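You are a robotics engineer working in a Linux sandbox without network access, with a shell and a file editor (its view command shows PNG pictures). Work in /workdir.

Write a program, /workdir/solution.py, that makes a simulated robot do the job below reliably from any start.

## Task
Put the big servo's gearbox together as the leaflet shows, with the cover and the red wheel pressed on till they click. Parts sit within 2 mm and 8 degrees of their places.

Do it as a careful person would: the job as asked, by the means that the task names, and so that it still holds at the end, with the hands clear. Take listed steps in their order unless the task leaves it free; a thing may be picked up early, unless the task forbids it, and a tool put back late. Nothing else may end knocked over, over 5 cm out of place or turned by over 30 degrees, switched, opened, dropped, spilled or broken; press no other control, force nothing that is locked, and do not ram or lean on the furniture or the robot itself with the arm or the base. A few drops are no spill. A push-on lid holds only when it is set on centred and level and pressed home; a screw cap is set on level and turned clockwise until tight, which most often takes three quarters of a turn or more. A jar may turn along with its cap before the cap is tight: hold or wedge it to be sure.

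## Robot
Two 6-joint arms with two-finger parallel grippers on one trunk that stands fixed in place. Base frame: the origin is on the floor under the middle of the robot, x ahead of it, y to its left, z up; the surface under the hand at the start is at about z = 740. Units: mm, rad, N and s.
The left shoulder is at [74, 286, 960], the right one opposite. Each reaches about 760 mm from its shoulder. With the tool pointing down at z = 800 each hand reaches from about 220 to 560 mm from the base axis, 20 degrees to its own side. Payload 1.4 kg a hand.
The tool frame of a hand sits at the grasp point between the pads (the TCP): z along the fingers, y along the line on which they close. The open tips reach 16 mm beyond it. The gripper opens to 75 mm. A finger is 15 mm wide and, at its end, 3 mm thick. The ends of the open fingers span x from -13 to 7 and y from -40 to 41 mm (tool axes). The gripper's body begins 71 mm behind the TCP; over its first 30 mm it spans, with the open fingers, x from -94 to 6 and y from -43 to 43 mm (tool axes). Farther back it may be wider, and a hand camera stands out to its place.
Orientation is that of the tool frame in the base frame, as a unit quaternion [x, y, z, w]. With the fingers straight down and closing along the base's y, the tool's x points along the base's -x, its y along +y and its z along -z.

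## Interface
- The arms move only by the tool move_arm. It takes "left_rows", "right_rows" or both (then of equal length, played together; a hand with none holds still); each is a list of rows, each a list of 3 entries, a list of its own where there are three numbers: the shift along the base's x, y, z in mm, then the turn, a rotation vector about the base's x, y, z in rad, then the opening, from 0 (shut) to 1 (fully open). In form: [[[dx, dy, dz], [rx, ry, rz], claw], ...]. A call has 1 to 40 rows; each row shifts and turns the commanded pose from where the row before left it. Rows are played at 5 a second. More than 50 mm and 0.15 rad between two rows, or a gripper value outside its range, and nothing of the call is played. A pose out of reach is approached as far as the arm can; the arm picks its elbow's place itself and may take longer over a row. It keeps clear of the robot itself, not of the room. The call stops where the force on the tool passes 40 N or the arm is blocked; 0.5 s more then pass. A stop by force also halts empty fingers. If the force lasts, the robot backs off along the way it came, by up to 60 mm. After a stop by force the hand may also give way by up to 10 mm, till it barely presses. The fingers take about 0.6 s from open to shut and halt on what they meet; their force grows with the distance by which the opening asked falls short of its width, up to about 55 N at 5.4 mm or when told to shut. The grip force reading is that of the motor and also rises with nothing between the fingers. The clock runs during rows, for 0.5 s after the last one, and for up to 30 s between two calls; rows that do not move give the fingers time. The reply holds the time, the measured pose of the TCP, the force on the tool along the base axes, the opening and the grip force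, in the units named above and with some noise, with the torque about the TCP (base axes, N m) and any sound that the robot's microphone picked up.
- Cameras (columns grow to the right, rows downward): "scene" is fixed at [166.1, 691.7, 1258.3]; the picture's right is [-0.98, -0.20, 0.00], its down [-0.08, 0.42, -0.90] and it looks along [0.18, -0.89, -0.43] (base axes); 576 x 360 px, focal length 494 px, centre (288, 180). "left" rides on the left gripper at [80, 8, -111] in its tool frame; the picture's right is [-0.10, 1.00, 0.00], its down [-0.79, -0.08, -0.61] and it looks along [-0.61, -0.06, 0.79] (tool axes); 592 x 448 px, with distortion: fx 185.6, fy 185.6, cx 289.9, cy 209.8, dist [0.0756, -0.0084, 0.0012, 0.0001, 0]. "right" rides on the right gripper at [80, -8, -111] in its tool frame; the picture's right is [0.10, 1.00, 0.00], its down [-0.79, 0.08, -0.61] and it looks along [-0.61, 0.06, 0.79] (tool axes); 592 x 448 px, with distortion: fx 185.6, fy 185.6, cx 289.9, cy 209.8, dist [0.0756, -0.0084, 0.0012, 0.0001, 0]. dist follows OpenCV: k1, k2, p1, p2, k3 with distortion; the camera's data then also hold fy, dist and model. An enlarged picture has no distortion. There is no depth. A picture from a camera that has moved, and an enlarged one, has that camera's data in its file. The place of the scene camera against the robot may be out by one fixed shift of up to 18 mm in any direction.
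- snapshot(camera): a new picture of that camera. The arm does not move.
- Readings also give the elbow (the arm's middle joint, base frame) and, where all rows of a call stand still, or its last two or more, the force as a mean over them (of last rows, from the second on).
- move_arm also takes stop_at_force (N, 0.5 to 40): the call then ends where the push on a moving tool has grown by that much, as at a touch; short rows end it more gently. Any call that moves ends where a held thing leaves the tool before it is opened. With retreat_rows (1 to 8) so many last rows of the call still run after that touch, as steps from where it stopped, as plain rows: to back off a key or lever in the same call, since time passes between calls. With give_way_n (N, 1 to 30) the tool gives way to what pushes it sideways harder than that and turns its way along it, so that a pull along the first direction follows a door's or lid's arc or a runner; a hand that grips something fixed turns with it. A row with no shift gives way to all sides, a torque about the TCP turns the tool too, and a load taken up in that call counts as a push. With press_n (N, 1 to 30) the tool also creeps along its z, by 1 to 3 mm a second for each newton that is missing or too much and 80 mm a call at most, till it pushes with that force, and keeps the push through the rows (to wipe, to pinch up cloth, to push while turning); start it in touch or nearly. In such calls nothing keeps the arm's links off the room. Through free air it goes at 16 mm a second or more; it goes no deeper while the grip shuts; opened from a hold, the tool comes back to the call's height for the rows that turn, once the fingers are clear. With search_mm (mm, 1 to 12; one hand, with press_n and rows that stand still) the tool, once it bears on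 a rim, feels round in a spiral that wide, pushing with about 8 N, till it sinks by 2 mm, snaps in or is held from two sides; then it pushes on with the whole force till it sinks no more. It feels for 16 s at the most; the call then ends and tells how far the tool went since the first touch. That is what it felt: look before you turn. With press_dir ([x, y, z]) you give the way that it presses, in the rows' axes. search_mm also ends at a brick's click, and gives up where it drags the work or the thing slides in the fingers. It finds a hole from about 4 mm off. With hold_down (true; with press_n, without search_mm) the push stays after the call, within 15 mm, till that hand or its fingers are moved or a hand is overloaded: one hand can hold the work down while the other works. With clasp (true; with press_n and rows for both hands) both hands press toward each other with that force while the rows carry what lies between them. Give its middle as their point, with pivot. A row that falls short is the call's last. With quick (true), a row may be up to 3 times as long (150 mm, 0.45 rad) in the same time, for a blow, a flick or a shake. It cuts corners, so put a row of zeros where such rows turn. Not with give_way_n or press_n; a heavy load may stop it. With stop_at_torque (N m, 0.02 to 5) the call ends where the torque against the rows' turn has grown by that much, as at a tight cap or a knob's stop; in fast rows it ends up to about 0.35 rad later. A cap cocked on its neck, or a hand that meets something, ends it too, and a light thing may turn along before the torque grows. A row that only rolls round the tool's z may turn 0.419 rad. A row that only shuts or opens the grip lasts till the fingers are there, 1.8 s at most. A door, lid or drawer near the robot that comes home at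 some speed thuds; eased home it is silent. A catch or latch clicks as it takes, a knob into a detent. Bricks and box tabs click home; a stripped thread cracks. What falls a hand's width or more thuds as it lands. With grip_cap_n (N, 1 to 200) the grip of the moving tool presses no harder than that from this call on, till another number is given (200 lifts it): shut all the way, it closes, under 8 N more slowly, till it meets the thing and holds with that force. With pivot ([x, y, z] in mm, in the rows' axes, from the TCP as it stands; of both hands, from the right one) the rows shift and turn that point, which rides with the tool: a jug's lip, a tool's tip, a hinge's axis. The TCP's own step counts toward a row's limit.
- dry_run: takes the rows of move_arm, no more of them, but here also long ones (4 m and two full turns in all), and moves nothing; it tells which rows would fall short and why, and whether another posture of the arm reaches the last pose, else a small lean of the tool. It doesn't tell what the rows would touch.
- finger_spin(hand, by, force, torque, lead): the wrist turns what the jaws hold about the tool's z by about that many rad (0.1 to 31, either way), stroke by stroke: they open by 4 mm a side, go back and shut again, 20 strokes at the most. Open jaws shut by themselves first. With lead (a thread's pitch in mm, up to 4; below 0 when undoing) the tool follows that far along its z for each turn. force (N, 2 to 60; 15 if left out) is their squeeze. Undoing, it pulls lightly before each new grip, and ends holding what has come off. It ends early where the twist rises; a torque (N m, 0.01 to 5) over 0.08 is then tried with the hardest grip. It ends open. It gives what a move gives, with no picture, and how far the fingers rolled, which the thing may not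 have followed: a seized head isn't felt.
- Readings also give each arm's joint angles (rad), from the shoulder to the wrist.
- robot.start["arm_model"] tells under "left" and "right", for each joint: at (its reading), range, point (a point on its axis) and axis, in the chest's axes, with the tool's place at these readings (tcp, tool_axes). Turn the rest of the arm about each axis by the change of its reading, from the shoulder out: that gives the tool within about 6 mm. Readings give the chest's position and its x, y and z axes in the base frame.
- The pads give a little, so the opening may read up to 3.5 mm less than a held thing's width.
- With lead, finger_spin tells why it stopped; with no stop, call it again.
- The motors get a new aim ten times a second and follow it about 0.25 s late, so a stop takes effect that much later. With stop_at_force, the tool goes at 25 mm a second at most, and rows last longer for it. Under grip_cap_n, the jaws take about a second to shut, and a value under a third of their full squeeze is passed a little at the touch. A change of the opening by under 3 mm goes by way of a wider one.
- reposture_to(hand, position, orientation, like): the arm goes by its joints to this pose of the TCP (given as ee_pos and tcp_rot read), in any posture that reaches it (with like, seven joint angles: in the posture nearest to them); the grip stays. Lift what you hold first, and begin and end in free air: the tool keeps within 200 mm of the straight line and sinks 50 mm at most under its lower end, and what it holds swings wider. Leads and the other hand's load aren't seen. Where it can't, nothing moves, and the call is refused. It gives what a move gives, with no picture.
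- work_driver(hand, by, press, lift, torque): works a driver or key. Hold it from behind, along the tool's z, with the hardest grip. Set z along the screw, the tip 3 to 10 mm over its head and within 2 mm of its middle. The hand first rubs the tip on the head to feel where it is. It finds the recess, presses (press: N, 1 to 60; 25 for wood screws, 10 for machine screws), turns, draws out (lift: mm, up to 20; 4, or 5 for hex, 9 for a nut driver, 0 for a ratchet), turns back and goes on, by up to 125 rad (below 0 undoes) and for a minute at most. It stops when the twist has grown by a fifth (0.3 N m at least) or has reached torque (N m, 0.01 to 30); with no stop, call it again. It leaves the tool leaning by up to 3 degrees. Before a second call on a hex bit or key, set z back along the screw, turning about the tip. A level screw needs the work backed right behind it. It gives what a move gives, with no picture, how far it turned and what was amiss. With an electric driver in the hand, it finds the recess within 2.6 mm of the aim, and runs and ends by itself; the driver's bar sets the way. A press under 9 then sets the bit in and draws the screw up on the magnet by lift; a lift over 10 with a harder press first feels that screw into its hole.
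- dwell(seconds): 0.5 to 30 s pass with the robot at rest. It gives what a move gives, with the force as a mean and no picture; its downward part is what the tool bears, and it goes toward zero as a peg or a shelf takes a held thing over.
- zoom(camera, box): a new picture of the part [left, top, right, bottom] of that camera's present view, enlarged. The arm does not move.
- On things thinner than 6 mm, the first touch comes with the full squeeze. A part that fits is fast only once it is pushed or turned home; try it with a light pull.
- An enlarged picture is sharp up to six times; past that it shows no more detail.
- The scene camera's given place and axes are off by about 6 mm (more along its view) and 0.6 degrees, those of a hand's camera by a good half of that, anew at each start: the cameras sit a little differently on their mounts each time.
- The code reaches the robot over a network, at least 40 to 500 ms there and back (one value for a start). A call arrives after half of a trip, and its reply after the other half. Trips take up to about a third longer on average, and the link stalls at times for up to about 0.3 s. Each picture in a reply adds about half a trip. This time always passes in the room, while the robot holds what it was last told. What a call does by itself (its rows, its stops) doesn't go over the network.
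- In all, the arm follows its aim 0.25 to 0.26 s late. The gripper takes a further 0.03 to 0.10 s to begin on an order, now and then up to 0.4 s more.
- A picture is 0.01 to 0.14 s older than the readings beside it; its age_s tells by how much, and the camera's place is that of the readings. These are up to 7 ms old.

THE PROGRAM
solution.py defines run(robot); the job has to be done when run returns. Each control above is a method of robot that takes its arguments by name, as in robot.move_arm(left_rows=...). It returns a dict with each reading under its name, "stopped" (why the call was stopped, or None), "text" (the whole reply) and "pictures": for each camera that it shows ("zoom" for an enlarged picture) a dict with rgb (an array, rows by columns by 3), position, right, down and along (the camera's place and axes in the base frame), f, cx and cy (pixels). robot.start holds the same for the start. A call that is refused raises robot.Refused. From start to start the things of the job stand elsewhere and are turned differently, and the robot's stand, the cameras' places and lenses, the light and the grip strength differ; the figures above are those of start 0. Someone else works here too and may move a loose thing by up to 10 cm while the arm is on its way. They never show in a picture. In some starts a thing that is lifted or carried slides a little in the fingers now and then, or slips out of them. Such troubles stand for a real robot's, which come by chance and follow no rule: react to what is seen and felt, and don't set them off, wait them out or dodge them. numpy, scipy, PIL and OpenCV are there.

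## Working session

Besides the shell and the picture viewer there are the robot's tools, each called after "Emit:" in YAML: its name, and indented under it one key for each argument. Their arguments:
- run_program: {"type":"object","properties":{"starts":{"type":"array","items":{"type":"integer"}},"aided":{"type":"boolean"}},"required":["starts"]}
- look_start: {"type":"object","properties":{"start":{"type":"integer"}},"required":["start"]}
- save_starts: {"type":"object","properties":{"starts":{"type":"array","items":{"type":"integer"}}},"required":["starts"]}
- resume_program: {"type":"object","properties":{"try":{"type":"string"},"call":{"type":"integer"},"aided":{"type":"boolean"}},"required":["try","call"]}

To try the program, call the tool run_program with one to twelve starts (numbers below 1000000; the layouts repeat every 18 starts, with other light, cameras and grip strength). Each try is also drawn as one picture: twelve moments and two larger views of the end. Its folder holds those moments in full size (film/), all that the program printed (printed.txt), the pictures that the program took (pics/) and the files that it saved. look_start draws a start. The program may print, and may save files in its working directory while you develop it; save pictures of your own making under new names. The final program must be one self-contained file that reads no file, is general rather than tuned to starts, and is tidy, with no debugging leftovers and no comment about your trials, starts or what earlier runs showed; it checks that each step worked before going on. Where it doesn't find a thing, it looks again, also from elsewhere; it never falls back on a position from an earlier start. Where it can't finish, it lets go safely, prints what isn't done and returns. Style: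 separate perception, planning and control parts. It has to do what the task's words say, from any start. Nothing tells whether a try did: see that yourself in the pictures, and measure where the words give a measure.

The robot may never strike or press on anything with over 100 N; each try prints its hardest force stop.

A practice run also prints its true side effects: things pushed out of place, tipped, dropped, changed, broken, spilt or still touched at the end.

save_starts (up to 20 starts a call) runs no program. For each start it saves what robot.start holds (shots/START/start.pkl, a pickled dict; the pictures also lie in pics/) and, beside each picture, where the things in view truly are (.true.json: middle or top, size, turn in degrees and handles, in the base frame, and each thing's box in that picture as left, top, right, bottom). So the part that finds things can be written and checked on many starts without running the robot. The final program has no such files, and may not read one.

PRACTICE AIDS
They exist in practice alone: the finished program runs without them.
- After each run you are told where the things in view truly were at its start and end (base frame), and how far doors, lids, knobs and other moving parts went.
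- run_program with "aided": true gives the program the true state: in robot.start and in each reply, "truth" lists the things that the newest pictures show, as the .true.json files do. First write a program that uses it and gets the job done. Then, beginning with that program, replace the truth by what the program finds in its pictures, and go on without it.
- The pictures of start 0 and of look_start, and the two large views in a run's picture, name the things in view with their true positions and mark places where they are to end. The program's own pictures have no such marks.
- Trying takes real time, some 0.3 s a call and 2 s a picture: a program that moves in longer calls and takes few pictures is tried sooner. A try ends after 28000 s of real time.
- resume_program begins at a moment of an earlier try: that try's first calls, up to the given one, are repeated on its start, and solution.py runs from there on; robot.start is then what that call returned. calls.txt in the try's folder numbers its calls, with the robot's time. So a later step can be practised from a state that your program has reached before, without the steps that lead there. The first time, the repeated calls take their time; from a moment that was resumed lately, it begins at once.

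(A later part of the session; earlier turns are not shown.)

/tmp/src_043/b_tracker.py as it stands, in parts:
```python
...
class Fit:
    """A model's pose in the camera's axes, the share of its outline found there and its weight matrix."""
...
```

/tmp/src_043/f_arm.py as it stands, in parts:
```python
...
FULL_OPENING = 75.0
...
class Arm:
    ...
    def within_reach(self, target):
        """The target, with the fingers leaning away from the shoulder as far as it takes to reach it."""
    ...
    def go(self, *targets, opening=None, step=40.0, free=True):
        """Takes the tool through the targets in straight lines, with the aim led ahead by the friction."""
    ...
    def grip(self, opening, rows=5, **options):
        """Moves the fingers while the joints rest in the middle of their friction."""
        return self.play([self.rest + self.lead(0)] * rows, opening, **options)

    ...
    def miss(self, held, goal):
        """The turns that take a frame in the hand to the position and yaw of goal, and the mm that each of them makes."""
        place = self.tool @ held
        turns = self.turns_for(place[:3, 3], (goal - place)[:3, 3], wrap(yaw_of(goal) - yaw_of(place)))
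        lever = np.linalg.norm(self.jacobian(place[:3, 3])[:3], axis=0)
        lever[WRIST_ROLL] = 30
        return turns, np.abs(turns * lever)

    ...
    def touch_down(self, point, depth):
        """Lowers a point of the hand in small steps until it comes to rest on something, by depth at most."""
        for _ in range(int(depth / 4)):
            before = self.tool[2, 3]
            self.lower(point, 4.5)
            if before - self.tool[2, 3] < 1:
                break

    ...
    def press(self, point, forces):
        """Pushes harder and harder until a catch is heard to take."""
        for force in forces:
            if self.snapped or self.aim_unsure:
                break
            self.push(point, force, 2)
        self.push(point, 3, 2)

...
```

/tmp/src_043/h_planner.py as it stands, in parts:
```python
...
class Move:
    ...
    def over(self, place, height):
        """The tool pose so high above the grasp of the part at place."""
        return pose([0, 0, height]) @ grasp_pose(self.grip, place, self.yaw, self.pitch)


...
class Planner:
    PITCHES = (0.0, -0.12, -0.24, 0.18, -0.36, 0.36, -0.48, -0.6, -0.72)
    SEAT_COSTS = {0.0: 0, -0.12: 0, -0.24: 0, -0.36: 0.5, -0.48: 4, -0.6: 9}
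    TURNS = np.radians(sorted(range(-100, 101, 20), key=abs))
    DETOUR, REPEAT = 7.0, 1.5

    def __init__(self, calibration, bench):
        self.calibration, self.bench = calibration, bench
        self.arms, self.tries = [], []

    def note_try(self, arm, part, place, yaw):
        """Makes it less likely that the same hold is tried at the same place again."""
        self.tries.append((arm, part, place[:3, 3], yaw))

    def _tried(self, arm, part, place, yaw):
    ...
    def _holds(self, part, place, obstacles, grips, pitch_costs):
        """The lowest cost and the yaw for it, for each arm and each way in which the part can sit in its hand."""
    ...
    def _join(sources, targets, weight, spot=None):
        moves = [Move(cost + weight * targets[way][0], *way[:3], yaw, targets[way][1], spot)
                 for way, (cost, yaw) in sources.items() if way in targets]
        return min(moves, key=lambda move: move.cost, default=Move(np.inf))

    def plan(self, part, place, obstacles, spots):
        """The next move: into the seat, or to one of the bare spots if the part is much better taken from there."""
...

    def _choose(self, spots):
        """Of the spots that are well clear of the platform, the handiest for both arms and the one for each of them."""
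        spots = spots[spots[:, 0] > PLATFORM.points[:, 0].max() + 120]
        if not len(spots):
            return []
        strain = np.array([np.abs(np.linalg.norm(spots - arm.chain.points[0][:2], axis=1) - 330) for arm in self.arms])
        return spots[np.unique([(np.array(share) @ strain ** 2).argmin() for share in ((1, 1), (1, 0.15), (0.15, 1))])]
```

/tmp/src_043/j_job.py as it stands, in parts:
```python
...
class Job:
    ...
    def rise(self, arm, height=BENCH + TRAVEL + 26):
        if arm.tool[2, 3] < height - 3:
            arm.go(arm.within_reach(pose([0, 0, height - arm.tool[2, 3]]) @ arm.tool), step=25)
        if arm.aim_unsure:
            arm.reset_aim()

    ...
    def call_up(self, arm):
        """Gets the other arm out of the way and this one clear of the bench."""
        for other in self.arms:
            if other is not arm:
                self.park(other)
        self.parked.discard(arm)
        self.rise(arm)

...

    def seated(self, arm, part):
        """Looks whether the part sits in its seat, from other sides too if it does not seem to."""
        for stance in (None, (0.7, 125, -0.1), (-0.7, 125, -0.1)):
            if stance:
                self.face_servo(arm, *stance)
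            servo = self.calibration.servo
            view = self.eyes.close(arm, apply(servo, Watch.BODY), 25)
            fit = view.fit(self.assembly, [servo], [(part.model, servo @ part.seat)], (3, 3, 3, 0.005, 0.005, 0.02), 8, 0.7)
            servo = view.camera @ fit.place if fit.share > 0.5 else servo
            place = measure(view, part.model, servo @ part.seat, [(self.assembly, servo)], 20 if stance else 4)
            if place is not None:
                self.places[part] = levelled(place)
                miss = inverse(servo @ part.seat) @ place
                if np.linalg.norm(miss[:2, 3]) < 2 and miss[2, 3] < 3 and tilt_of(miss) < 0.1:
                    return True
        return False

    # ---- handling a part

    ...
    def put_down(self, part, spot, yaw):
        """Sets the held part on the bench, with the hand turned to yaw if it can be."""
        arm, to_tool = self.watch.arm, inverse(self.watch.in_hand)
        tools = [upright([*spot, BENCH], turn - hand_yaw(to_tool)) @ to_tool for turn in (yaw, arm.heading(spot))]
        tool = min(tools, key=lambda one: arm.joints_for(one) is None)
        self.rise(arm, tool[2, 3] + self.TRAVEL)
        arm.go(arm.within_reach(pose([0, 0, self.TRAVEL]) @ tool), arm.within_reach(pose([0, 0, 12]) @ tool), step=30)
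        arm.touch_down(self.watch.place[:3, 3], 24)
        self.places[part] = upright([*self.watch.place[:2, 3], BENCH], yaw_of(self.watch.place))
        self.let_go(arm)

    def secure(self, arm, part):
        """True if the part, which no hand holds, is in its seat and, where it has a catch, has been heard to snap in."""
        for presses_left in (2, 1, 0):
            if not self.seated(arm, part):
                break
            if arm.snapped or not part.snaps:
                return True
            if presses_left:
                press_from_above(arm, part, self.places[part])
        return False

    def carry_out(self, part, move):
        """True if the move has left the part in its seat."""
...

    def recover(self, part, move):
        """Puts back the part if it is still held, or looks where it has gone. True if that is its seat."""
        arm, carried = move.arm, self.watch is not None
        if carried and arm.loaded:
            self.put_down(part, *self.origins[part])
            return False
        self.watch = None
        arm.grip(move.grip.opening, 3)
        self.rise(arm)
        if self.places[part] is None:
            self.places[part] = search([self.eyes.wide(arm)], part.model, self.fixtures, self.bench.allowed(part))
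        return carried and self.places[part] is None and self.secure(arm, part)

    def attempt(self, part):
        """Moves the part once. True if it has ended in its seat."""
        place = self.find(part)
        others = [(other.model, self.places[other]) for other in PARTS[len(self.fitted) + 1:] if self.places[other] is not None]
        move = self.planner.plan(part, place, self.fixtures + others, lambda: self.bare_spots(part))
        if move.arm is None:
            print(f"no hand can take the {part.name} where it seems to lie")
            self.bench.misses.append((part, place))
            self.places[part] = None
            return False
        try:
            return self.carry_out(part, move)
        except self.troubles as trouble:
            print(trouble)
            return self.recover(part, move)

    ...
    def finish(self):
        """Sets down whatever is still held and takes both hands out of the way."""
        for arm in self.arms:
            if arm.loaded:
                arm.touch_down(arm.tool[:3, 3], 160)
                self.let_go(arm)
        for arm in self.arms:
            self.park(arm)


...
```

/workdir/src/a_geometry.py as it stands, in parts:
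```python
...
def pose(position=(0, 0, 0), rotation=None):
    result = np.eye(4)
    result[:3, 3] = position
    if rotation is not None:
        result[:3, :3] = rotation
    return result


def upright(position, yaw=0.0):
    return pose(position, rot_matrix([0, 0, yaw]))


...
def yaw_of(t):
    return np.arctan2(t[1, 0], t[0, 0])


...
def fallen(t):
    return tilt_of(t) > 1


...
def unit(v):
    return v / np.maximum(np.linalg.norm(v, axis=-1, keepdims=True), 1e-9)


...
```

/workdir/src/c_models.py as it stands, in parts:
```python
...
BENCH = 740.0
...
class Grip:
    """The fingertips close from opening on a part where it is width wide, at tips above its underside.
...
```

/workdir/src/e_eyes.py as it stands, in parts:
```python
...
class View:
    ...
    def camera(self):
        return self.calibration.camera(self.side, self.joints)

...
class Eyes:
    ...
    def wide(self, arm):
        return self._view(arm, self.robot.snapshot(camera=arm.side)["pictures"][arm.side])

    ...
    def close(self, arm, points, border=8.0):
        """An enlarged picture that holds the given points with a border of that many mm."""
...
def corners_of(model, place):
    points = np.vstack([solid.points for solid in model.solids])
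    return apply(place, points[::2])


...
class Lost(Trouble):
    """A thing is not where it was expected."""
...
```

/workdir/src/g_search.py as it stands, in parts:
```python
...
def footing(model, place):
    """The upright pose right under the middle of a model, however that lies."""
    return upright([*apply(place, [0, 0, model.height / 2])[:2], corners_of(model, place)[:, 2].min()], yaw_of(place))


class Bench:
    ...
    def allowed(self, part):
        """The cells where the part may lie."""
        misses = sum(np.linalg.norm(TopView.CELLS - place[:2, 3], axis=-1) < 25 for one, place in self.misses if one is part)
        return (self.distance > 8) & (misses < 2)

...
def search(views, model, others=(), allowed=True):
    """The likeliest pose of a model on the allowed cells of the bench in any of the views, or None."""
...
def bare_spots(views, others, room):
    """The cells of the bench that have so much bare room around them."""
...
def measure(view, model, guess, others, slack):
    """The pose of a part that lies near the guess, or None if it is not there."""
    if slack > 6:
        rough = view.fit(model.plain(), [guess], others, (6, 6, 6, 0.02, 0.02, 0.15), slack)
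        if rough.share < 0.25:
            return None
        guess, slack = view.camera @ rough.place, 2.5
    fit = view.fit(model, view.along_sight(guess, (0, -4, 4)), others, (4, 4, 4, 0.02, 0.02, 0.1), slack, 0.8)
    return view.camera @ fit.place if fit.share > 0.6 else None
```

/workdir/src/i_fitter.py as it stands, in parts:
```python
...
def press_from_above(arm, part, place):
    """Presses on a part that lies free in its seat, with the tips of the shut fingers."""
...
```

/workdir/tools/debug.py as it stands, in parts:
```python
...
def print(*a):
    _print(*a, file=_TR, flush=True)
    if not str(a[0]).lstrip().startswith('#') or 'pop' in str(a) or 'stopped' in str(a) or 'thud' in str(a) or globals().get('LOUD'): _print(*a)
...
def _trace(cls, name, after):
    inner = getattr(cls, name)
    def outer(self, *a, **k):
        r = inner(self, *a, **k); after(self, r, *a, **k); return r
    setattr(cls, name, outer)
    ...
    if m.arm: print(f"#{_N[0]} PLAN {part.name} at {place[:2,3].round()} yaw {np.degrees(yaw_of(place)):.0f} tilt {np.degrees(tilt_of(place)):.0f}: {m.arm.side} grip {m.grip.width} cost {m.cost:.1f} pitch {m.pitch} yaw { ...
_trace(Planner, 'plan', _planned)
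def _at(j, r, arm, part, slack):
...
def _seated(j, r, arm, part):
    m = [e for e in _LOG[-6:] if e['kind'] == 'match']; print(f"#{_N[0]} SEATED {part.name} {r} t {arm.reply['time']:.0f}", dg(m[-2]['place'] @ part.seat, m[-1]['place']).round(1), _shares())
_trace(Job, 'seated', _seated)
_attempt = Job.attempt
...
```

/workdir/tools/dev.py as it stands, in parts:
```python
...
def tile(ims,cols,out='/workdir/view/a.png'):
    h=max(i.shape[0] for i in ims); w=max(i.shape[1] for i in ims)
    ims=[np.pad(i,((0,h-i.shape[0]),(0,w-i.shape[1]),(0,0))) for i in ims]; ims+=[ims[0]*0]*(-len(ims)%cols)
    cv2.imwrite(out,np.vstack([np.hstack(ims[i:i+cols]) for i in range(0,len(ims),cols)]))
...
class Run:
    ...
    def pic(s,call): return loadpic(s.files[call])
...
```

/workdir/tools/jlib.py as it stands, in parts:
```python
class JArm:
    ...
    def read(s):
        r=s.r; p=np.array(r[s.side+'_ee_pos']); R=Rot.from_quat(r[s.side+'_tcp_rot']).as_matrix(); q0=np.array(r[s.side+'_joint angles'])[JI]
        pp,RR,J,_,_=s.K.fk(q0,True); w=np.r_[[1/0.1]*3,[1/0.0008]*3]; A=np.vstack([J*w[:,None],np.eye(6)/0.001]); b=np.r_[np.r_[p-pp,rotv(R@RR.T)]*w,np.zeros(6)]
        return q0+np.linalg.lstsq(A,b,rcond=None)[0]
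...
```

```bash
cd /workdir; cat tools/t_fallen.py; cat tools/dev.py; cat tools/ov.py; ls runs/044_start121 | head -40; cat runs/044_start121/trace.txt | sed -n 1,200p | cut -c1-200 | tail -60
```

```text
exec(open('/workdir/tools/dev.py').read())
import time
for d in sys.argv[1:]:
  for dd in sorted(glob.glob(f'/workdir/runs/{d}*')):
    R=Run(dd.split('/')[-1]); 
    st=sorted(glob.glob(R.d+'/state_*.pkl'),key=lambda f:int(f.split('_')[-1][:-4])); R.job=load_state(st[0]); J=R.job
    out=[]
    for e in R.L:
        if e['kind']=='snapshot' or e['kind']=='zoom' and abs(e['kw']['box'][2]-e['kw']['box'][0]-2*0.27*592)<0.01:
            v=run_view(R,e['call']); t=time.time(); f=search([v],COVER,J.fixtures,J.bench.distance>8)
            out.append(f"{e['call']}{e['kind'][0]}:"+('-' if f is None else f"{'LIE' if fallen(f) else 'up'}({footing(COVER,f)[0,3]:.0f},{footing(COVER,f)[1,3]:.0f},{np.degrees(yaw_of(f)):.0f})"))
    print(R.d[-12:],' '.join(out),flush=True)
import glob,json,pickle,sys
for _f in sorted(glob.glob('/workdir/src/[a-y]_*.py')): exec(compile(open(_f).read(),_f,'exec'))
np.set_printoptions(precision=2,suppress=True,linewidth=220)
def loadpic(f):
    d=json.load(open(f[:-4]+'.json')); d['rgb']=cv2.imread(f)[:,:,::-1]; return Picture(d)
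def draw(pic,items,s=2,crop=None):
    im=cv2.resize((255*(pic.rgb/255)**0.8).astype(np.uint8)[:,:,::-1],None,fx=s,fy=s,interpolation=cv2.INTER_CUBIC); U=[]
    for k,(S,T,O) in enumerate(items):
        E=Edges(pic,S,T,O); uv=E.seen(T)[0]; U.append(uv)
        for u in uv: cv2.circle(im,tuple(((u+.5)*s-.5).round().astype(int)),1,[(0,255,0),(255,0,255),(0,255,255)][k%3],-1)
    if crop:
        c=(np.vstack(U).mean(0)*s).astype(int); im=np.pad(im,((crop,crop),(crop,crop),(0,0)))[c[1]:c[1]+2*crop,c[0]:c[0]+2*crop]
    return im
def tile(ims,cols,out='/workdir/view/a.png'):
    h=max(i.shape[0] for i in ims); w=max(i.shape[1] for i in ims)
    ims=[np.pad(i,((0,h-i.shape[0]),(0,w-i.shape[1]),(0,0))) for i in ims]; ims+=[ims[0]*0]*(-len(ims)%cols)
    cv2.imwrite(out,np.vstack([np.hstack(ims[i:i+cols]) for i in range(0,len(ims),cols)]))
def dpoints(E,S,S2,eye):
    dP=np.zeros((len(E),3))
    for o in np.unique(E.owner):
        m=E.owner==o; A,B=S[o],S2[o]
        if isinstance(A,Cog):
            a=A.outline(eye,1)[0]; b=B.outline(eye,1)[0]; k=np.linalg.norm(E.points[m][:,None]-a,axis=2).argmin(1); dP[m]=(b-a)[k]; continue
        if np.allclose(A.points,B.points): continue
        a=A.points[A.ends[:,0]]; b=A.points[A.ends[:,1]]; P=E.points[m][:,None]
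        t=np.clip(((P-a)*(b-a)).sum(2)/((b-a)**2).sum(1),0,1); e=np.linalg.norm(a+t[...,None]*(b-a)-P,axis=2).argmin(1); t=t[np.arange(len(e)),e][:,None]
        D=B.points-A.points; dP[m]=D[A.ends[e,0]]*(1-t)+D[A.ends[e,1]]*t
    return dP
def bundle(make,G,free,views,its=8,reach=lambda i:3,sg=1.0,spread=(30,30,30,.1,.1,.1)):
    """views: dicts with pic, T, group (shared pose), arg, others, anchor"""
    G0=dict(G); groups=sorted({v['group'] for v in views}); n=len(free)
    for it in range(its):
        H=np.zeros((n+6*len(groups),)*2); b=np.zeros(len(H)); H[:n,:n]=np.eye(n)/sg**2; b[:n]=np.array([G0[k]-G[k] for k in free])/sg**2*0.1; st=[]; cache={}
        for gi,g in enumerate(groups):
            v=[v for v in views if v['group']==g][0]; W=np.diag(1/np.square(v.get('spread',spread))); sl=slice(n+6*gi,n+6*gi+6); H[sl,sl]+=W; b[sl]+=W@offset(v['T'],v.setdefault('anchor',v['T']))
        for v in views:
            a=v.get('arg'); 
            if a not in cache: cache[a]=(make(G,a),[make({**G,k:G[k]+0.01},a) for k in free])
            S,Sd=cache[a]; T=v['T']; E=Edges(v['pic'],S,T,v.get('others',()),v.get('spacing',1.0)); L=reach(it); tg,nn,s=E.search(T,L)
            r=((tg-E.seen(T)[0])*nn).sum(1); Jp=E.jacobian(T,nn); J=np.zeros((len(E),len(H))); gi=groups.index(v['group']); J[:,n+6*gi:n+6*gi+6]=Jp
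            for j in range(n): J[:,j]=(Jp[:,:3]*dpoints(E,S,Sd[j],inverse(T)[:3,3])).sum(1)/0.01
            sc=max(L/3,0.7); w=(s>2)/(1+(r/sc)**2)**2/sc**2*0.25; H+=J.T@(J*w[:,None]); b+=J.T@(w*r); st.append((np.median(np.abs(r[s>2])),np.mean((s>2)&(np.abs(r)<1.2))))
        d=np.linalg.solve(H,b)
        for k,x in zip(free,d): G[k]=float(G[k]+x)
        for v in views: gi=groups.index(v['group']); v['T']=nudged(v['T'],d[n+6*gi:n+6*gi+6])
    print({k:round(x,2) for k,x in G.items()}); print(np.array(st).T); return G
class Run:
    def __init__(s,d):
        s.d=glob.glob(f'/workdir/runs/{d}*')[0]; s.L=pickle.load(open(s.d+'/log.pkl','rb'))
        f=sorted([x for x in glob.glob(s.d+'/pics/*.png') if not x.split('/')[-1].startswith('000_')],key=lambda x:int(x.split('/')[-1].split('_')[0]))
        calls=[e['call'] for e in s.L if e['kind'] in('zoom','snapshot')]
        s.files=dict(zip(calls,f[-len(calls):])); s.M=[e for e in s.L if e['kind']=='match']
    def pic(s,call): return loadpic(s.files[call])
    def replay(s,e): return s.pic(e['call']),[(solid_of(m,p),T) for m,p,T in e['others']]
    def overlay(s,call,sc=1.5,crop=None):
        items=[]
        for e in s.M:
            if e['call']==call and e['model']!='fingers': items.append((model_of(e['model']).solids,e['place'],s.replay(e)[1]))
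        im=draw(s.pic(call),items,sc,crop if items else None); cv2.putText(im,str(call),(4,16),0,0.6,(0,255,255),1); return im
_SC={}
def solid_of(m,p):
    k=(m,p.tobytes())
    if k not in _SC: _SC[k]=Solid(m,p)
    return _SC[k]
def model_of(name):
    return [m for m in globals().values() if isinstance(m,Model) and m.name==name][0]
def load_state(f):
    class U(pickle.Unpickler):
        def persistent_load(self,p): return PARTS[p[1]] if p[0]=='part' else None if p[0] in('robot','none','refused') else globals()[p[1]]
        def find_class(self,m,n): return globals()[n] if n in globals() and m.startswith(('<','__main')) else super().find_class(m,n)
    return U(open(f,'rb')).load()[1]
def run_view(R,call,C=None):
    if C is None:
        if not hasattr(R,'job'): R.job=load_state(sorted(glob.glob(R.d+'/state_*.pkl'))[0])
        C=R.job.calibration
    side=[e for e in R.L if e['kind'] in('zoom','snapshot') and e['call']==call][0]['kw']['camera']
    rp=[e for e in R.L if e['kind'] in('move_arm','dwell','start') and e['call']<call][-1]['reply']
    q=C.chains[side].blend(tool_reading(rp,side),np.array(rp[side+'_joint angles'])[JOINTS])
    return View(R.pic(call),side,q,rp[side+'_grip_width'],C)
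def top_image(tv):
    v=tv.view; pix=v.picture.project(apply(inverse(v.camera),np.dstack([tv.CELLS,np.full(tv.CORE.shape,750)]))).astype(np.float32)
    return (cv2.remap(v.picture.rgb,pix,None,1)*tv.seen[...,None]).astype(np.uint8)[:,:,::-1].copy()
exec(open('/workdir/tools/dev.py').read())
R=Run(sys.argv[1]); cols=int(sys.argv[2]); sc=float(sys.argv[3])
calls=[int(c) for c in sys.argv[4:]] or list(R.files)
tile([R.overlay(c,sc) for c in calls],cols)
calls.txt
film
film.png
log.pkl
pics
printed.txt
solution.py
state_133.pkl
state_167.pkl
state_177.pkl
state_194.pkl
state_201.pkl
state_247.pkl
state_256.pkl
state_273.pkl
state_318.pkl
state_340.pkl
state_386.pkl
state_407.pkl
state_49.pkl
state_96.pkl
trace.txt
#28 calibrated right [-11.  -2.  12.   2.  -4.   8.   2.   1.  -3.   9.   4.   3.] [435. -79. 740.] 91 n 7
#49 calibrated left [-13.   5.   6.   5.  -8. -59.   0.   1.   1.   6.   0.   5.] [436. -79. 739.] 90 n 12
#49 PLAN nylon gear at [312. -22.] yaw 1 tilt 0: right grip 10.9 cost 0.1 pitch 0.0 yaw 48->51 
#56  at [311.3 -18.1 739.4] in tool [-6.4  0.9 72.3] 0.54 1.00
#59  at [309.9 -17.5 739.6] in tool [-4.5  1.8 34.1] 0.68 1.00
#62  at [309.8 -17.  739.5] in tool [-5.1 -0.5 21.2] 1.00
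#66  at [310.5 -17.7 740.2] in tool [-2.6 -0.6 20.9] 1.00
#69  at [310.2 -17.2 740.2] in tool [-1.8 -0.1 22.3] 1.00
#73 nylon grip,go      F -2 held [  1.76   0.21 -22.23] [ 0.  -1.2] w 8.0 0.75 0.76
#76 nylon go           rel [ 0.52  1.34 96.87] tilt [1.9 1.2] yaw -76.1 F -1 held [  1.73   0.19 -22.24] [ 0.  -1.2] w 8.0 0.76 0.95
#79 nylon go           rel [-2.54  2.34 77.76] tilt [1.  0.3] yaw -76.0 F 1 held [  1.72   0.2  -22.24] [ 0.  -1.2] w 8.0 0.80 0.97
#82 nylon go           rel [-0.41 -0.77 68.01] tilt [1.3 0.3] yaw -75.9 F 1 held [  1.73   0.2  -22.24] [ 0.  -1.2] w 8.0 0.82 0.97
#85 nylon creep,creep  rel [ 1.51 -1.66 67.67] tilt [1.5 0.8] yaw -75.8 F -1 held [  1.73   0.2  -22.24] [ 0.  -1.2] w 8.0 0.82 0.96
#87 nylon ease         rel [-0.24  0.37 56.18] tilt [0.3 0.2] yaw -75.9 F 1 held [  1.73   0.17 -22.24] [ 0.  -1.2] w 8.0 0.96 0.96
#89 nylon ease         rel [-0.18  0.36 51.35] tilt [0.1 0.1] yaw -75.8 F 4 held [  1.72   0.17 -22.24] [ 0.  -1.2] w 8.0 0.99 0.95
#96 SEATED nylon gear True t 137 [-0.4  0.5  0.8 -0.1 -0.1  0.1] 0.96 0.99
#96 PLAN output gear at [509. -90.] yaw 0 tilt 0: right grip 8.8 cost 0.9 pitch 0.0 yaw -75->29 
#102  at [510.1 -99.8 736.9] in tool [-12.5  -0.8  82.3] 0.80 0.96
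#105  at [509.2 -99.7 737.4] in tool [-3.1 -1.3 44.2] 0.82 0.94
#108  at [508.9 -99.9 737.2] in tool [-3.2  0.1 30. ] 0.93
#112 outpu grip,go      F -2 held [  3.63   0.16 -30.52] [-0.8 -0.2] w 7.7 0.88 0.94
#116 outpu go           rel [-0.38  0.77 93.69] tilt [ 0.1 -1.7] yaw 21.8 F -0 held [  3.62   0.02 -30.54] [-0.8 -0.2] w 7.7 0.92 0.95
#119 outpu go           rel [ 0.4  -0.33 78.57] tilt [ 0.2 -2. ] yaw 22.0 F 1 held [  3.62   0.04 -30.53] [-0.8 -0.2] w 7.7 0.89 0.96
#122 outpu go           rel [ 1.36 -1.94 68.18] tilt [ 0.2 -1.8] yaw 21.9 F 0 held [  3.54   0.05 -30.61] [-0.8 -0.2] w 7.7 0.94 0.96
#124 outpu ease         rel [ 0.21 -0.08 56.4 ] tilt [-0.  -0.6] yaw 21.9 F 0 held [  3.6    0.06 -30.54] [-0.8 -0.2] w 7.7 0.90 0.95
#126 outpu ease         rel [ 0.19 -0.1  50.83] tilt [-0.1 -0.3] yaw 21.8 F 2 held [  3.59   0.05 -30.55] [-0.8 -0.2] w 7.7 0.91 0.97
#133 SEATED output gear True t 192 [ 0.1 -0.6 -0.5  0.4  0.1  1.1] 0.96 0.93
#141 PLAN cover at [ 321. -168.] yaw -104 tilt 0: right grip 38.0 cost 9.6 pitch -0.24 yaw 76->135 RELAY [280. -38.] -45
#146  at [ 318.5 -166.1  736.5] in tool [ 9.5  0.8 75.9] 1.00 1.00
#149  at [ 317.2 -164.2  736.8] in tool [ 0.3 -0.8 37. ] 0.99 0.99
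#152  at [ 316.9 -164.1  737.1] in tool [-0.4 -1.9 24.5] 0.99
#156 cover grip,go      F -2 held [  0.11  -0.02 -23.94] [-14.    0.2] w 37.3 0.84 0.97
   #157 stopped: stopped in row 19 (right hand): the held thing left the tool; the commanded pose is now the measured one
#167 PLAN cover at [275. -45.] yaw -45 tilt 0: right grip 38.0 cost 1.7 pitch 0.0 yaw -45->90 
the cover is not where it was
#185 PLAN cover at [252. -58.] yaw 127 tilt 0: right grip 38.0 cost 11.0 pitch 0.18 yaw 308->135 RELAY [320. -18.] -45
the cover is not where it was
#194 PLAN cover at [260. -68.] yaw 127 tilt 0: right grip 38.0 cost 7.5 pitch -0.36 yaw 127->90 
the cover is not where it was
#238 PLAN cover at [256. -68.] yaw 127 tilt 0: left grip 38.0 cost 10.6 pitch 0.18 yaw 308->270 RELAY [280.  32.] 90
the cover is not where it was
#247 PLAN cover at [258. -72.] yaw 135 tilt 0: right grip 38.0 cost 10.0 pitch -0.36 yaw 135->90 
the cover is not where it was
#263 PLAN cover at [244. -50.] yaw 127 tilt 0: left grip 38.0 cost 12.5 pitch 0.18 yaw 308->270 RELAY [280.  32.] 90
the cover is not where it was
#309 PLAN cover at [256. -68.] yaw 127 tilt 0: right grip 38.0 cost 11.5 pitch 0.18 yaw 308->135 RELAY [332. -32.] -45
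the cover is not where it was
#331 PLAN cover at [258. -70.] yaw 127 tilt 0: left grip 38.0 cost 11.3 pitch 0.18 yaw 308->270 RELAY [280.  30.] 90
the cover is not where it was
#377 PLAN cover at [256. -68.] yaw 127 tilt 0: right grip 38.0 cost 13.0 pitch 0.18 yaw 308->135 RELAY [324. -14.] -45
the cover is not where it was
#398 PLAN cover at [258. -70.] yaw 127 tilt 0: right grip 38.0 cost 12.0 pitch -0.36 yaw 127->90 
the cover is not where it was
#413 PLAN cover at [246. -48.] yaw 127 tilt 0: right grip 38.0 cost 13.1 pitch 0.36 yaw 308->135 RELAY [326. -24.] -45
the cover is not where it was
Stopped: the cover could not be fitted. Not fitted: cover, red wheel.
```

```bash
cd /workdir; python3 tools/t_fallen.py 044_start121; python3 - <<'E'
exec(open('/workdir/tools/dev.py').read())
R=Run('044_start121')
print([c for c in R.files if c>160])
ims=[]
for c in [c for c in R.files if c>166][:16]:
    im=R.pic(c).rgb.astype(np.uint8)[:,:,::-1].copy(); im=cv2.resize(im,(444,336)); cv2.putText(im,str(c),(4,16),0,0.6,(0,255,255),1); ims.append(im)
tile(ims,4)
E
```

```text
044_start121 5z:- 6z:up(321,-168,-104) 140z:- 141z:up(321,-170,-105) 177s:LIE(254,-69,-50) 184z:- 185z:LIE(259,-72,129) 194s:LIE(253,-67,130) 201s:LIE(255,-65,130) 206z:- 207z:LIE(258,-72,129) 212z:LIE(250,-67,-51) 213z:LIE(251,-70,-50) 218z:- 219z:LIE(258,-75,129) 225z:- 226z:- 231z:- 232z:LIE(257,-71,129) 237z:- 238z:LIE(258,-71,129) 247s:LIE(253,-70,130) 256s:LIE(252,-67,-50) 262z:- 263z:LIE(259,-72,129) 273s:LIE(253,-70,129) 278z:- 279z:LIE(257,-70,130) 284z:LIE(251,-67,-51) 285z:LIE(252,-70,130) 290z:- 291z:LIE(259,-74,129) 296z:- 297z:- 302z:- 303z:LIE(257,-70,130) 308z:- 309z:LIE(259,-71,129) 318s:LIE(256,-69,-50) 324z:- 325z:LIE(259,-72,-51) 330z:- 331z:LIE(258,-71,129) 340s:LIE(253,-70,130) 345z:-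 346z:LIE(257,-70,130) 351z:LIE(250,-67,-51) 352z:LIE(252,-70,130) 358z:- 359z:LIE(259,-75,-51) 364z:- 365z:- 370z:- 371z:LIE(257,-71,130) 376z:- 377z:LIE(257,-70,130) 386s:LIE(255,-70,-50) 391z:- 392z:LIE(259,-72,129) 397z:- 398z:LIE(257,-71,130) 407s:LIE(254,-65,130) 412z:- 413z:LIE(259,-72,129) 422s:LIE(254,-68,130)
[173, 177, 184, 185, 190, 194, 197, 201, 206, 207, 212, 213, 218, 219, 225, 226, 231, 232, 237, 238, 243, 247, 252, 256, 262, 263, 268, 273, 278, 279, 284, 285, 290, 291, 296, 297, 302, 303, 308, 309, 314, 318, 324, 325, 330, 331, 336, 340, 345, 346, 351, 352, 358, 359, 364, 365, 370, 371, 376, 377, 382, 386, 391, 392, 397, 398, 403, 407, 412, 413, 418, 422]
```

View /workdir/view/a.png

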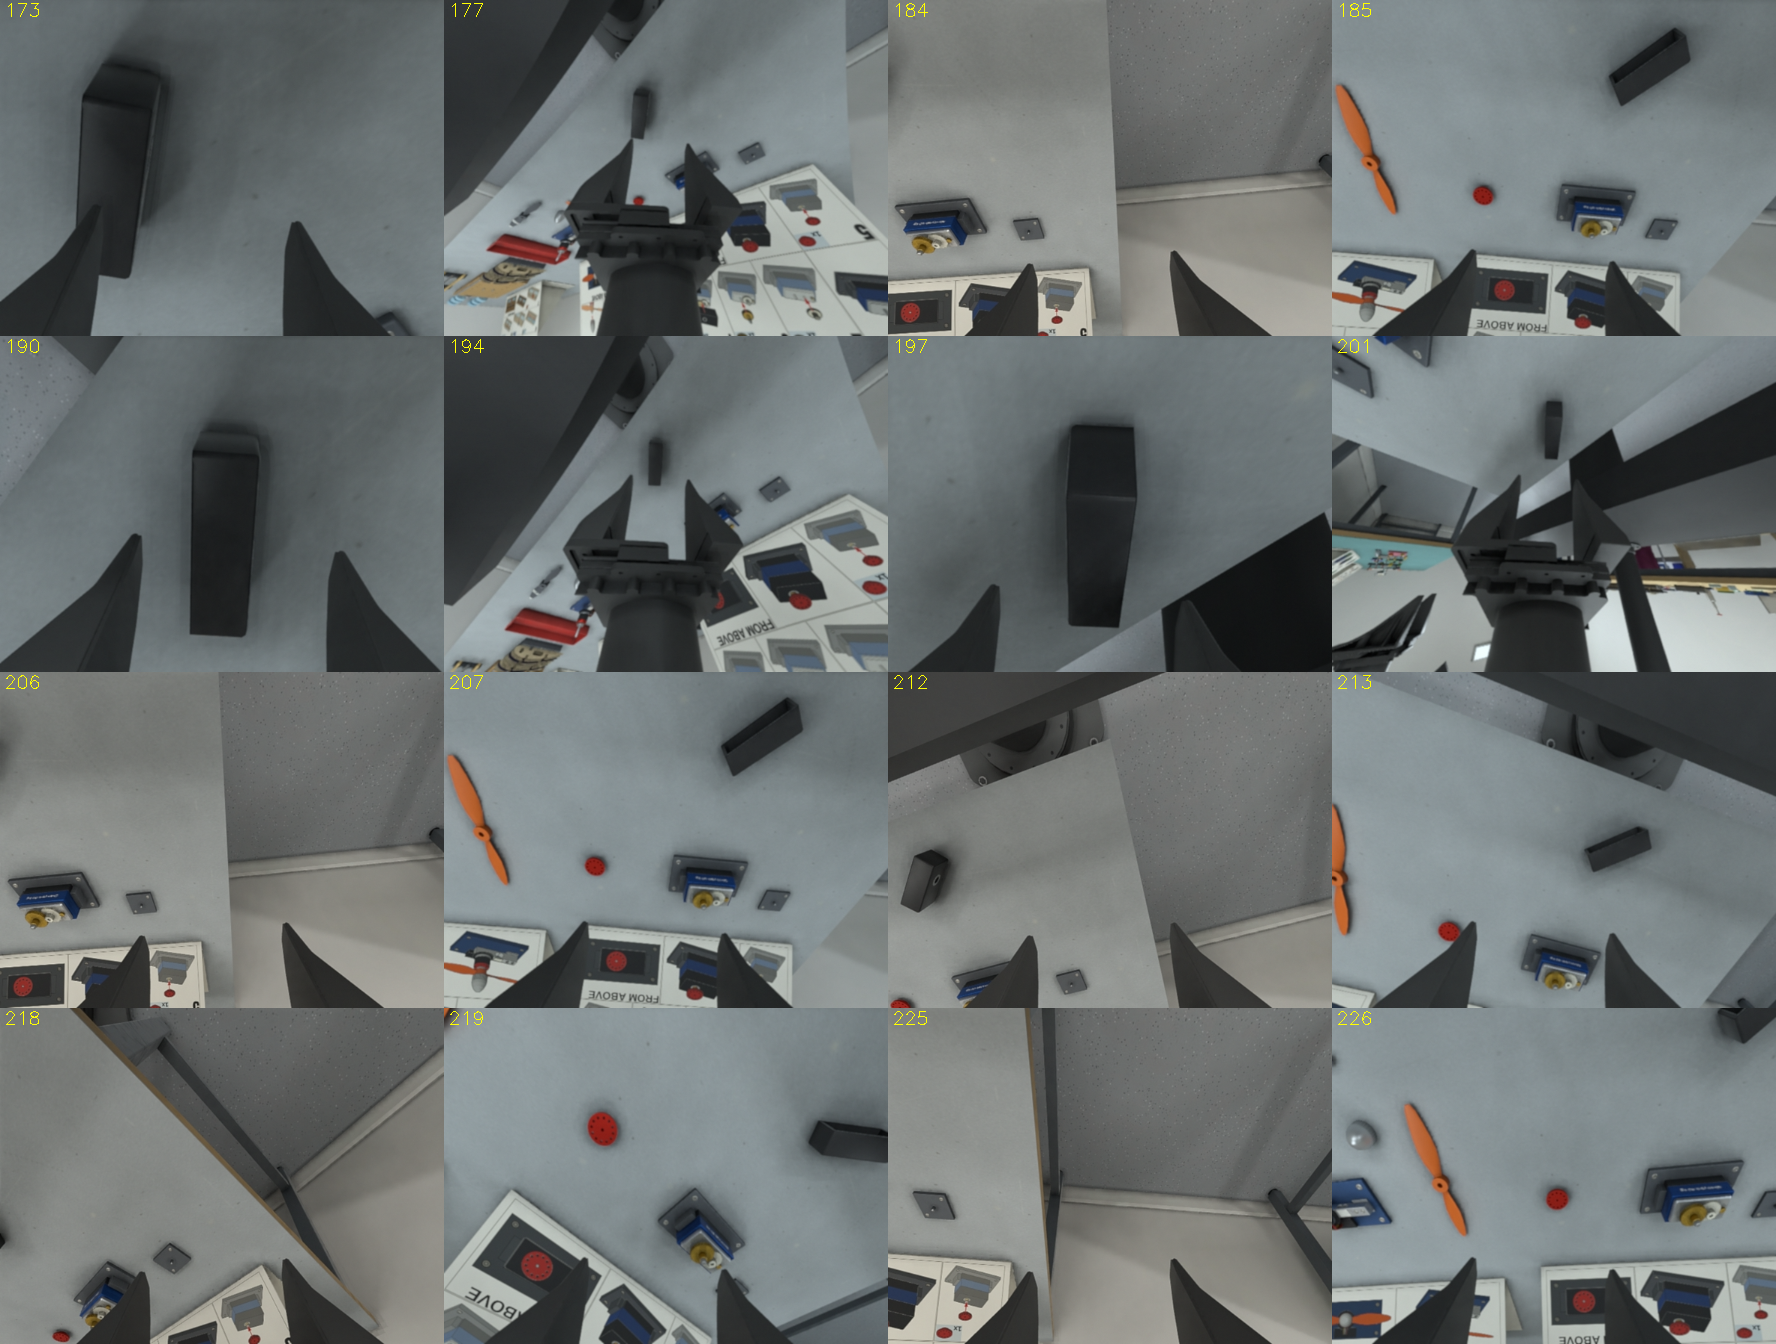

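```bash
cd /workdir; python3 - <<'E'
import re
def sub(f,a,b):
    s=open(f).read(); assert s.count(a)==1,(f,a,s.count(a)); open(f,'w').write(s.replace(a,b))
sub('src/h_planner.py','''    DETOUR, REPEAT = 7.0, 1.5
''','''    DETOUR, REPEAT = 7.0, 1.5
    POKE = Grip(28.0, 0.0, 0.0, 0.0)
''')
sub('src/h_planner.py','''    def _choose(self, spots):''','''    def poke(self, part, place, obstacles):
        """The move that brings the shut fingertips to the upper edge of a part that lies on its side."""
        holds = self._holds(part, footing(part.model, place), obstacles, [self.POKE], dict.fromkeys(self.PITCHES, 0))
        return self._join(holds, holds, 0)

    def _choose(self, spots):''')
sub('src/g_search.py','''    return view.camera @ fit.place if fit.share > 0.6 else None
''','''    return view.camera @ fit.place if fit.share > 0.6 else None


def measure_fallen(view, model, guess, others):
    """The pose of a part that lies on its side near the guess, or None unless its top faces the camera."""
    guesses = [footing(model, guess) @ rest for rest in model.rests if fallen(rest)]
    guesses = [one for one in guesses if one[:3, 2] @ unit(view.camera[:3, 3] - one[:3, 3]) > 0.2]
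    fits = [view.fit(model, [one], others, (6, 6, 6, 0.02, 0.02, 0.15), 20) for one in guesses]
    fit = max(fits, key=lambda one: one.share, default=Fit(guess))
    return view.camera @ fit.place if fit.share > 0.88 else None
''')
sub('src/j_job.py','''    def recover(self, part, move):''','''    def stand_up(self, part, move):
        """Tips a part that lies on its side back onto its underside, once a look from either side has shown its top."""
        arm, guess = move.arm, self.places[part]
        self.planner.note_try(arm, part, guess, move.yaw)
        self.call_up(arm)
        self.places[part] = None
        for way in (1, -1):
            beside = pose(guess[:3, 2] * 75 * way) @ move.over(footing(part.model, guess), self.TRAVEL - 20)
            arm.go(arm.within_reach(beside), opening=FULL_OPENING)
            place = measure_fallen(self.eyes.close(arm, corners_of(part.model, guess), 22), part.model, guess, self.fixtures)
            if place is not None:
                break
        else:
            self.bench.misses.append((part, guess))
            raise Lost(f"the {part.name} is not where it was")
        foot = footing(part.model, place)
        behind = pose(place[:3, 2] * (part.model.height / 2 + 11)) @ move.over(foot, 0)
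        arm.go(arm.within_reach(pose([0, 0, 40]) @ behind), opening=move.grip.opening)
        arm.go(behind, step=10)
        arm.go(pose([0, 0, 9] - place[:3, 2] * (part.model.height + 15)) @ behind, step=3, free=False)
        self.look_about(arm, part)

    def look_about(self, arm, part):
        """Lifts the open hand and, if the part's place is unknown, looks for it from there."""
        arm.grip(max(arm.opening, part.grips[0].opening), 3)
        self.rise(arm)
        if self.places[part] is None:
            self.places[part] = search([self.eyes.wide(arm)], part.model, self.fixtures, self.bench.allowed(part))

    def recover(self, part, move):''')
sub('src/j_job.py','''        arm.grip(move.grip.opening, 3)
        self.rise(arm)
        if self.places[part] is None:
            self.places[part] = search([self.eyes.wide(arm)], part.model, self.fixtures, self.bench.allowed(part))
        return carried''','''        self.look_about(move, part)
        return carried''')
sub('src/j_job.py','''    def look_about(self, arm, part):
        """Lifts the open hand and, if the part's place is unknown, looks for it from there."""
        arm.grip(max(arm.opening, part.grips[0].opening), 3)
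        self.rise(arm)
        if self.places[part] is None:
            self.places[part] = search([self.eyes.wide(arm)], part.model, self.fixtures, self.bench.allowed(part))
''','''    def look_about(self, part, move):
        """Lifts the empty hand and, if the part's place is unknown, looks for it from there."""
        move.arm.grip(move.grip.opening, 3)
        self.rise(move.arm)
        if self.places[part] is None:
            self.places[part] = search([self.eyes.wide(move.arm)], part.model, self.fixtures, self.bench.allowed(part))
''')
sub('src/j_job.py','self.look_about(arm, part)','self.look_about(part, move)')
sub('src/j_job.py','self.look_about(move, part)','self.look_about(part, move)')
sub('src/j_job.py','''        move = self.planner.plan(part, place, self.fixtures + others, lambda: self.bare_spots(part))
''','''        if fallen(place):
            step, move = self.stand_up, self.planner.poke(part, place, self.fixtures + others)
        else:
            step, move = self.carry_out, self.planner.plan(part, place, self.fixtures + others, lambda: self.bare_spots(part))
''')
sub('src/j_job.py','''            return self.carry_out(part, move)
''','''            return bool(step(part, move))
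''')
sub('src/j_job.py','''        arm.touch_down(self.watch.place[:3, 3], 24)
        self.places[part] = upright([*self.watch.place[:2, 3], BENCH], yaw_of(self.watch.place))
''','''        if arm.loaded:
            arm.touch_down(self.watch.place[:3, 3], 24)
            self.places[part] = upright([*self.watch.place[:2, 3], BENCH], yaw_of(self.watch.place))
''')
E
cat >> tools/debug.py <<'E'
E
sed -i "s/^_trace(Planner, 'plan', _planned)/_trace(Planner, 'plan', _planned); _trace(Planner, 'poke', _planned)/" tools/debug.py
grep -h "SEATED cover\|SEATED red" runs/04[1-4]*/trace.txt | cut -c1-120 | awk '{print}' | head -100
```

```text
#245 SEATED cover True t 402 [-0.2  0.1  0.   0.1  0.3 -0.5] 0.98 1.00
#293 SEATED red wheel True t 472 [ 0.1  0.2 -0.2  0.1 -0.2  0.1] 0.98 0.96
#196 SEATED cover True t 302 [ 0.1 -0.   0.2 -0.  -0.5 -0.1] 0.94 1.00
#246 SEATED red wheel True t 391 [ 0.1 -0.1 -0.4  0.3 -0.5  0.8] 1.00 0.95
#225 SEATED cover True t 404 [ 0.1 -0.2  0.1 -0.  -0.3  0.1] 0.88 1.00
#273 SEATED red wheel True t 487 [ 0.1 -0.3 -0.3  0.4 -0.6  0.7] 0.98 0.95
#212 SEATED cover True t 321 [ 0.1  0.1  0.  -0.2 -0.3  0.5] 0.92 1.00
#296 SEATED red wheel True t 460 [-0.1 -0.2 -0.3  0.1 -0.1  0.2] 0.90 0.95
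#240 SEATED cover True t 375 [ 0.2  0.1  0.3 -0.2 -0.5  0.4] 0.92 0.99
#289 SEATED red wheel True t 444 [-0.2  0.1 -0.   0.1  0.1 -0.1] 0.96 0.95
#203 SEATED cover True t 312 [-0.1  0.1  0.2  0.1  0.4 -0.4] 0.98 1.00
#245 SEATED red wheel True t 381 [-0.   0.  -0.4  0.  -0.3  0. ] 0.97 0.96
#193 SEATED cover True t 283 [ 0.4  0.1  0.4  0.  -0.5  0.3] 0.96 1.00
#230 SEATED red wheel True t 336 [-0.2 -0.  -0.3  0.1 -0.   0.4] 0.92 0.97
#285 SEATED cover True t 468 [-0.1  0.1 -0.   0.   0.4 -0.2] 0.95 1.00
#357 SEATED red wheel True t 582 [ 0.1  0.1 -0.2  0.2 -0.4 -0. ] 0.99 0.95
#196 SEATED cover True t 336 [ 0.2 -0.1  0.2  0.  -0.5  0.2] 0.95 1.00
#265 SEATED red wheel False t 465 [ 10.1  -0.  -71.9  -0.2  -0.2   4.8] 0.90 0.91 0.94
#306 SEATED red wheel True t 535 [ 0.1 -0.2 -0.2  0.6  0.1 -0.2] 0.99 0.96
#183 SEATED cover True t 265 [-0.1  0.1  0.2  0.1  0.4 -0. ] 0.95 1.00
#242 SEATED red wheel True t 346 [ 0.   0.1 -0.3 -0.   0.1 -0.3] 0.92 0.95
#191 SEATED cover True t 281 [-0.  -0.1 -0.1  0.2  0.6 -0.2] 0.77 1.00
#236 SEATED red wheel True t 352 [-0.2  0.1 -0.   0.2  0.3 -0.1] 0.88 0.94
#209 SEATED cover True t 300 [ 0.3  0.   0.3  0.1 -0.3  0.1] 0.97 1.00
#255 SEATED red wheel True t 366 [ 0.1  0.2  0.   0.3 -0.1  0.1] 0.93 0.96
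#216 SEATED cover True t 362 [ 0.1 -0.   0.2 -0.  -0.5 -0.4] 0.91 1.00
#268 SEATED red wheel True t 448 [-0.1 -0.1 -0.2 -0.  -0.4  0.6] 0.98 0.95
#361 SEATED cover True t 637 [-0.1  0.  -0.1  0.  -0.3  0.1] 0.88 1.00
#416 SEATED red wheel True t 723 [-0.   0.1 -0.   0.4 -0.2 -0.1] 0.99 0.96
#233 SEATED cover True t 376 [ 0.1 -0.   0.1 -0.  -0.4  0.1] 0.90 0.99
#283 SEATED red wheel True t 452 [-0.  -0.1 -0.3  0.2 -0.3  0.1] 0.99 0.95
#184 SEATED cover True t 265 [ 0.1  0.1  0.2 -0.1 -0.7 -0. ] 0.94 1.00
#244 SEATED red wheel True t 356 [-0.1  0.2 -0.3  0.2  0.4 -0.1] 0.93 0.95
#189 SEATED cover True t 311 [ 0.2 -0.1  0.4  0.1 -0.4 -0.1] 0.93 1.00
#236 SEATED red wheel True t 398 [ 0.3  0.  -0.6  0.4 -0.6  0.8] 1.00 0.94
#231 SEATED cover True t 422 [-0.   0.   0.1 -0.3 -0.4  0.3] 0.81 0.99
#294 SEATED red wheel True t 520 [-0.1 -0.  -0.   0.3 -0.1  0.3] 0.99 0.96
#231 SEATED cover True t 364 [-0.2 -0.   0.   0.3  0.2 -0.1] 0.97 1.00
#283 SEATED red wheel True t 436 [ 0.   0.  -0.3  0.  -0.3  0. ] 1.00 0.95
#265 SEATED cover True t 422 [-0.1 -0.1 -0.   0.2  0.3 -0.1] 0.97 1.00
#316 SEATED red wheel True t 493 [ 0.3  0.1 -0.2  0.1 -0.3 -0.1] 0.99 0.95
#200 SEATED cover True t 303 [ 0.  -0.   0.1  0.  -0.3 -0.5] 0.96 0.98
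#247 SEATED red wheel True t 386 [ 0.1 -0.2 -0.3  0.4 -0.4  0.6] 0.97 0.95
#238 SEATED cover True t 390 [-0.2  0.1  0.   0.1  0.2 -0.4] 0.98 1.00
#281 SEATED red wheel True t 462 [-0.1  0.1 -0.1  0.3 -0.4  0.6] 0.98 0.96
#171 SEATED cover True t 242 [-0.1  0.  -0.   0.1  0.3 -0.4] 0.95 1.00
#229 SEATED red wheel True t 314 [ 0.1  0.1 -0.1  0.1 -0.3  0.3] 0.99 0.95
#281 SEATED cover True t 398 [-0.1  0.1  0.   0.1  0.3  0. ] 0.97 1.00
#328 SEATED red wheel True t 460 [ 0.1  0.  -0.2  0.2 -0.3  0.1] 1.00 0.96
#314 SEATED cover True t 447 [ 0.1  0.   0.1 -0.1 -0.3  0.4] 0.92 0.99
#397 SEATED red wheel True t 573 [-0.2  0.  -0.3  0.1 -0.2  0.4] 0.90 0.96
#190 SEATED cover True t 284 [-0.1  0.2  0.2  0.1  0.4 -0.3] 0.94 1.00
#235 SEATED red wheel True t 352 [-0.2  0.2  0.1 -0.1 -0.3 -0.4] 0.97 0.96
#241 SEATED cover True t 381 [-0.1  0.  -0.  -0.1 -0.1 -0. ] 0.93 1.00
#290 SEATED red wheel True t 460 [-0.2  0.2 -0.2  0.   0.3  0. ] 0.93 0.94
#208 SEATED cover True t 334 [-0.1  0.   0.1 -0.1 -0.1 -0.2] 0.94 0.99
#245 SEATED red wheel True t 392 [ 0.  -0.  -0.3  0.1  0.2 -0.3] 0.92 0.96
#229 SEATED cover True t 388 [ 0.   0.   0.1 -0.1 -0.4  0.2] 0.95 1.00
#273 SEATED red wheel True t 455 [-0.3  0.  -0.   0.3  0.1  0.1] 0.93 0.93
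#175 SEATED cover True t 306 [-0.2  0.1  0.2 -0.   0.4 -0.4] 0.98 1.00
#244 SEATED red wheel True t 433 [ 0.3  0.2 -0.3  0.2 -0.4  0.3] 0.97 0.97
#193 SEATED cover True t 293 [ 0.   0.1 -0.1  0.1 -0.1  0.1] 0.94 1.00
#230 SEATED red wheel True t 348 [-0.1 -0.2 -0.5  0.3 -0.3  0.1] 0.91 0.95
#189 SEATED cover True t 318 [ 0.1 -0.1  0.  -0.  -0.3 -0.2] 0.93 1.00
#241 SEATED red wheel True t 412 [ 0.   0.  -0.3  0.1 -0.3  0.7] 1.00 0.96
#223 SEATED cover True t 314 [-0.2  0.1  0.1  0.3  0.3 -0.1] 0.98 1.00
#242 SEATED cover True t 340 [-0.   0.1 -0.1  0.2  0.3 -0. ] 0.97 1.00
#260 SEATED cover True t 365 [-0.1  0.1 -0.1  0.3  0.2 -0. ] 0.97 1.00
#305 SEATED cover True t 431 [ 0.1  0.1  0.1 -0.1 -0.2  0.6] 0.85 0.99
#344 SEATED red wheel True t 486 [-0.1  0.2 -0.2  0.1  0.2 -0.2] 0.89 0.95
```

```bash
cd /workdir; python3 - <<'E'
def sub(f,a,b):
    s=open(f).read(); assert s.count(a)==1,(f,a,s.count(a)); open(f,'w').write(s.replace(a,b))
sub('src/j_job.py','''    def seated(self, arm, part):
        """Looks whether the part sits in its seat, from other sides too if it does not seem to."""''','''    def protrusion(self, arm, part):
        """How far the part stands proud of its seat, or None if it is not seen in it from any side."""''')
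sub('src/j_job.py','''                    return True
        return False

    # ---- handling''','''                    return miss[2, 3]
        return None

    # ---- handling''')
sub('src/j_job.py','''        """True if the part, which no hand holds, is in its seat and, where it has a catch, has been heard to snap in."""
        for presses_left in (2, 1, 0):
            if not self.seated(arm, part):
                break
            if arm.snapped or not part.snaps:
                return True
            if presses_left:
                press_from_above(arm, part, self.places[part])
        return False''','''        """True if the part, which no hand holds, is in its seat.

        One with a catch has to have been heard to snap in, or else to lie flush after a firm press.
        """
        for presses in range(3):
            proud = self.protrusion(arm, part)
            if proud is None:
                break
            if arm.snapped or not part.snaps or (presses and proud < 0.6):
                return True
            if presses < 2:
                press_from_above(arm, part, self.places[part])
        return False''')
sub('tools/debug.py',"_trace(Job, 'seated', _seated)","_trace(Job, 'protrusion', _seated)")
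sub('tools/debug.py',"SEATED {part.name} {r} t","SEATED {part.name} {r is not None} t")
E
tools/build.sh runs/044_start121/state_177.pkl; grep -h -A0 "SEATED red wheel True" runs/0[23]*/trace.txt | awk '{print $9,$10,$11,$12,$13}' | head -0; for f in runs/0[2-4]*/trace.txt; do n=$(grep -c "SEATED red wheel True" $f); if [ $n -gt 1 ]; then echo $f; grep "SEATED red wheel" $f; fi; done
```

```text
1963 solution.py
```

Emit:
resume_program:
  try: "044_start121"
  call: 177
  aided: true

```text
start 121: the program ran to its end; ended at 2680 s after 1694 calls; force stops 0; side effects: none; picture: runs/048_start121/film.png
truly, at the start (base frame, mm): nylon gear middle [312.0, -20.0, 746.0], turned -37.0 degrees; output gear middle [510.0, -96.0, 753.0], turned -163.0 degrees; gear cover middle [320.0, -167.0, 751.0], turned 76.0 degrees; servo wheel middle [432.0, -251.0, 745.0], turned 0.0 degrees; new propeller middle [395.0, -400.0, 746.0], turned 0.0 degrees; spinner nut middle [330.0, -465.0, 755.0], turned -90.0 degrees; cracked propeller middle [265.0, -540.0, 746.0], turned -90.0 degrees; leaflet middle [665.0, -82.0, 873.0], turned -91.0 degrees
truly, at the end (base frame, mm): nylon gear middle [435.0, -71.0, 798.0], turned -30.0 degrees; output gear middle [435.0, -90.0, 806.0], turned -41.0 degrees; gear cover middle [283.0, 99.0, 751.0], turned 132.0 degrees; servo wheel middle [432.0, -251.0, 745.0], turned 0.0 degrees; spinner nut middle [330.0, -465.0, 755.0], turned -90.0 degrees; new propeller middle [395.0, -400.0, 746.0], turned 0.0 degrees; cracked propeller middle [265.0, -540.0, 746.0], turned -90.0 degrees; scrap tray middle [385.0, -745.0, 752.0], turned -90.0 degrees
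the fingers do not get round the cover
the cover does not go into its seat
the cover does not go into its seat
the cover does not go into its seat
the cover does not go into its seat
the cover does not go into its seat
the cover is not seen in the hand
the cover does not go into its seat
the cover does not go into its seat
the cover does not go into its seat
```

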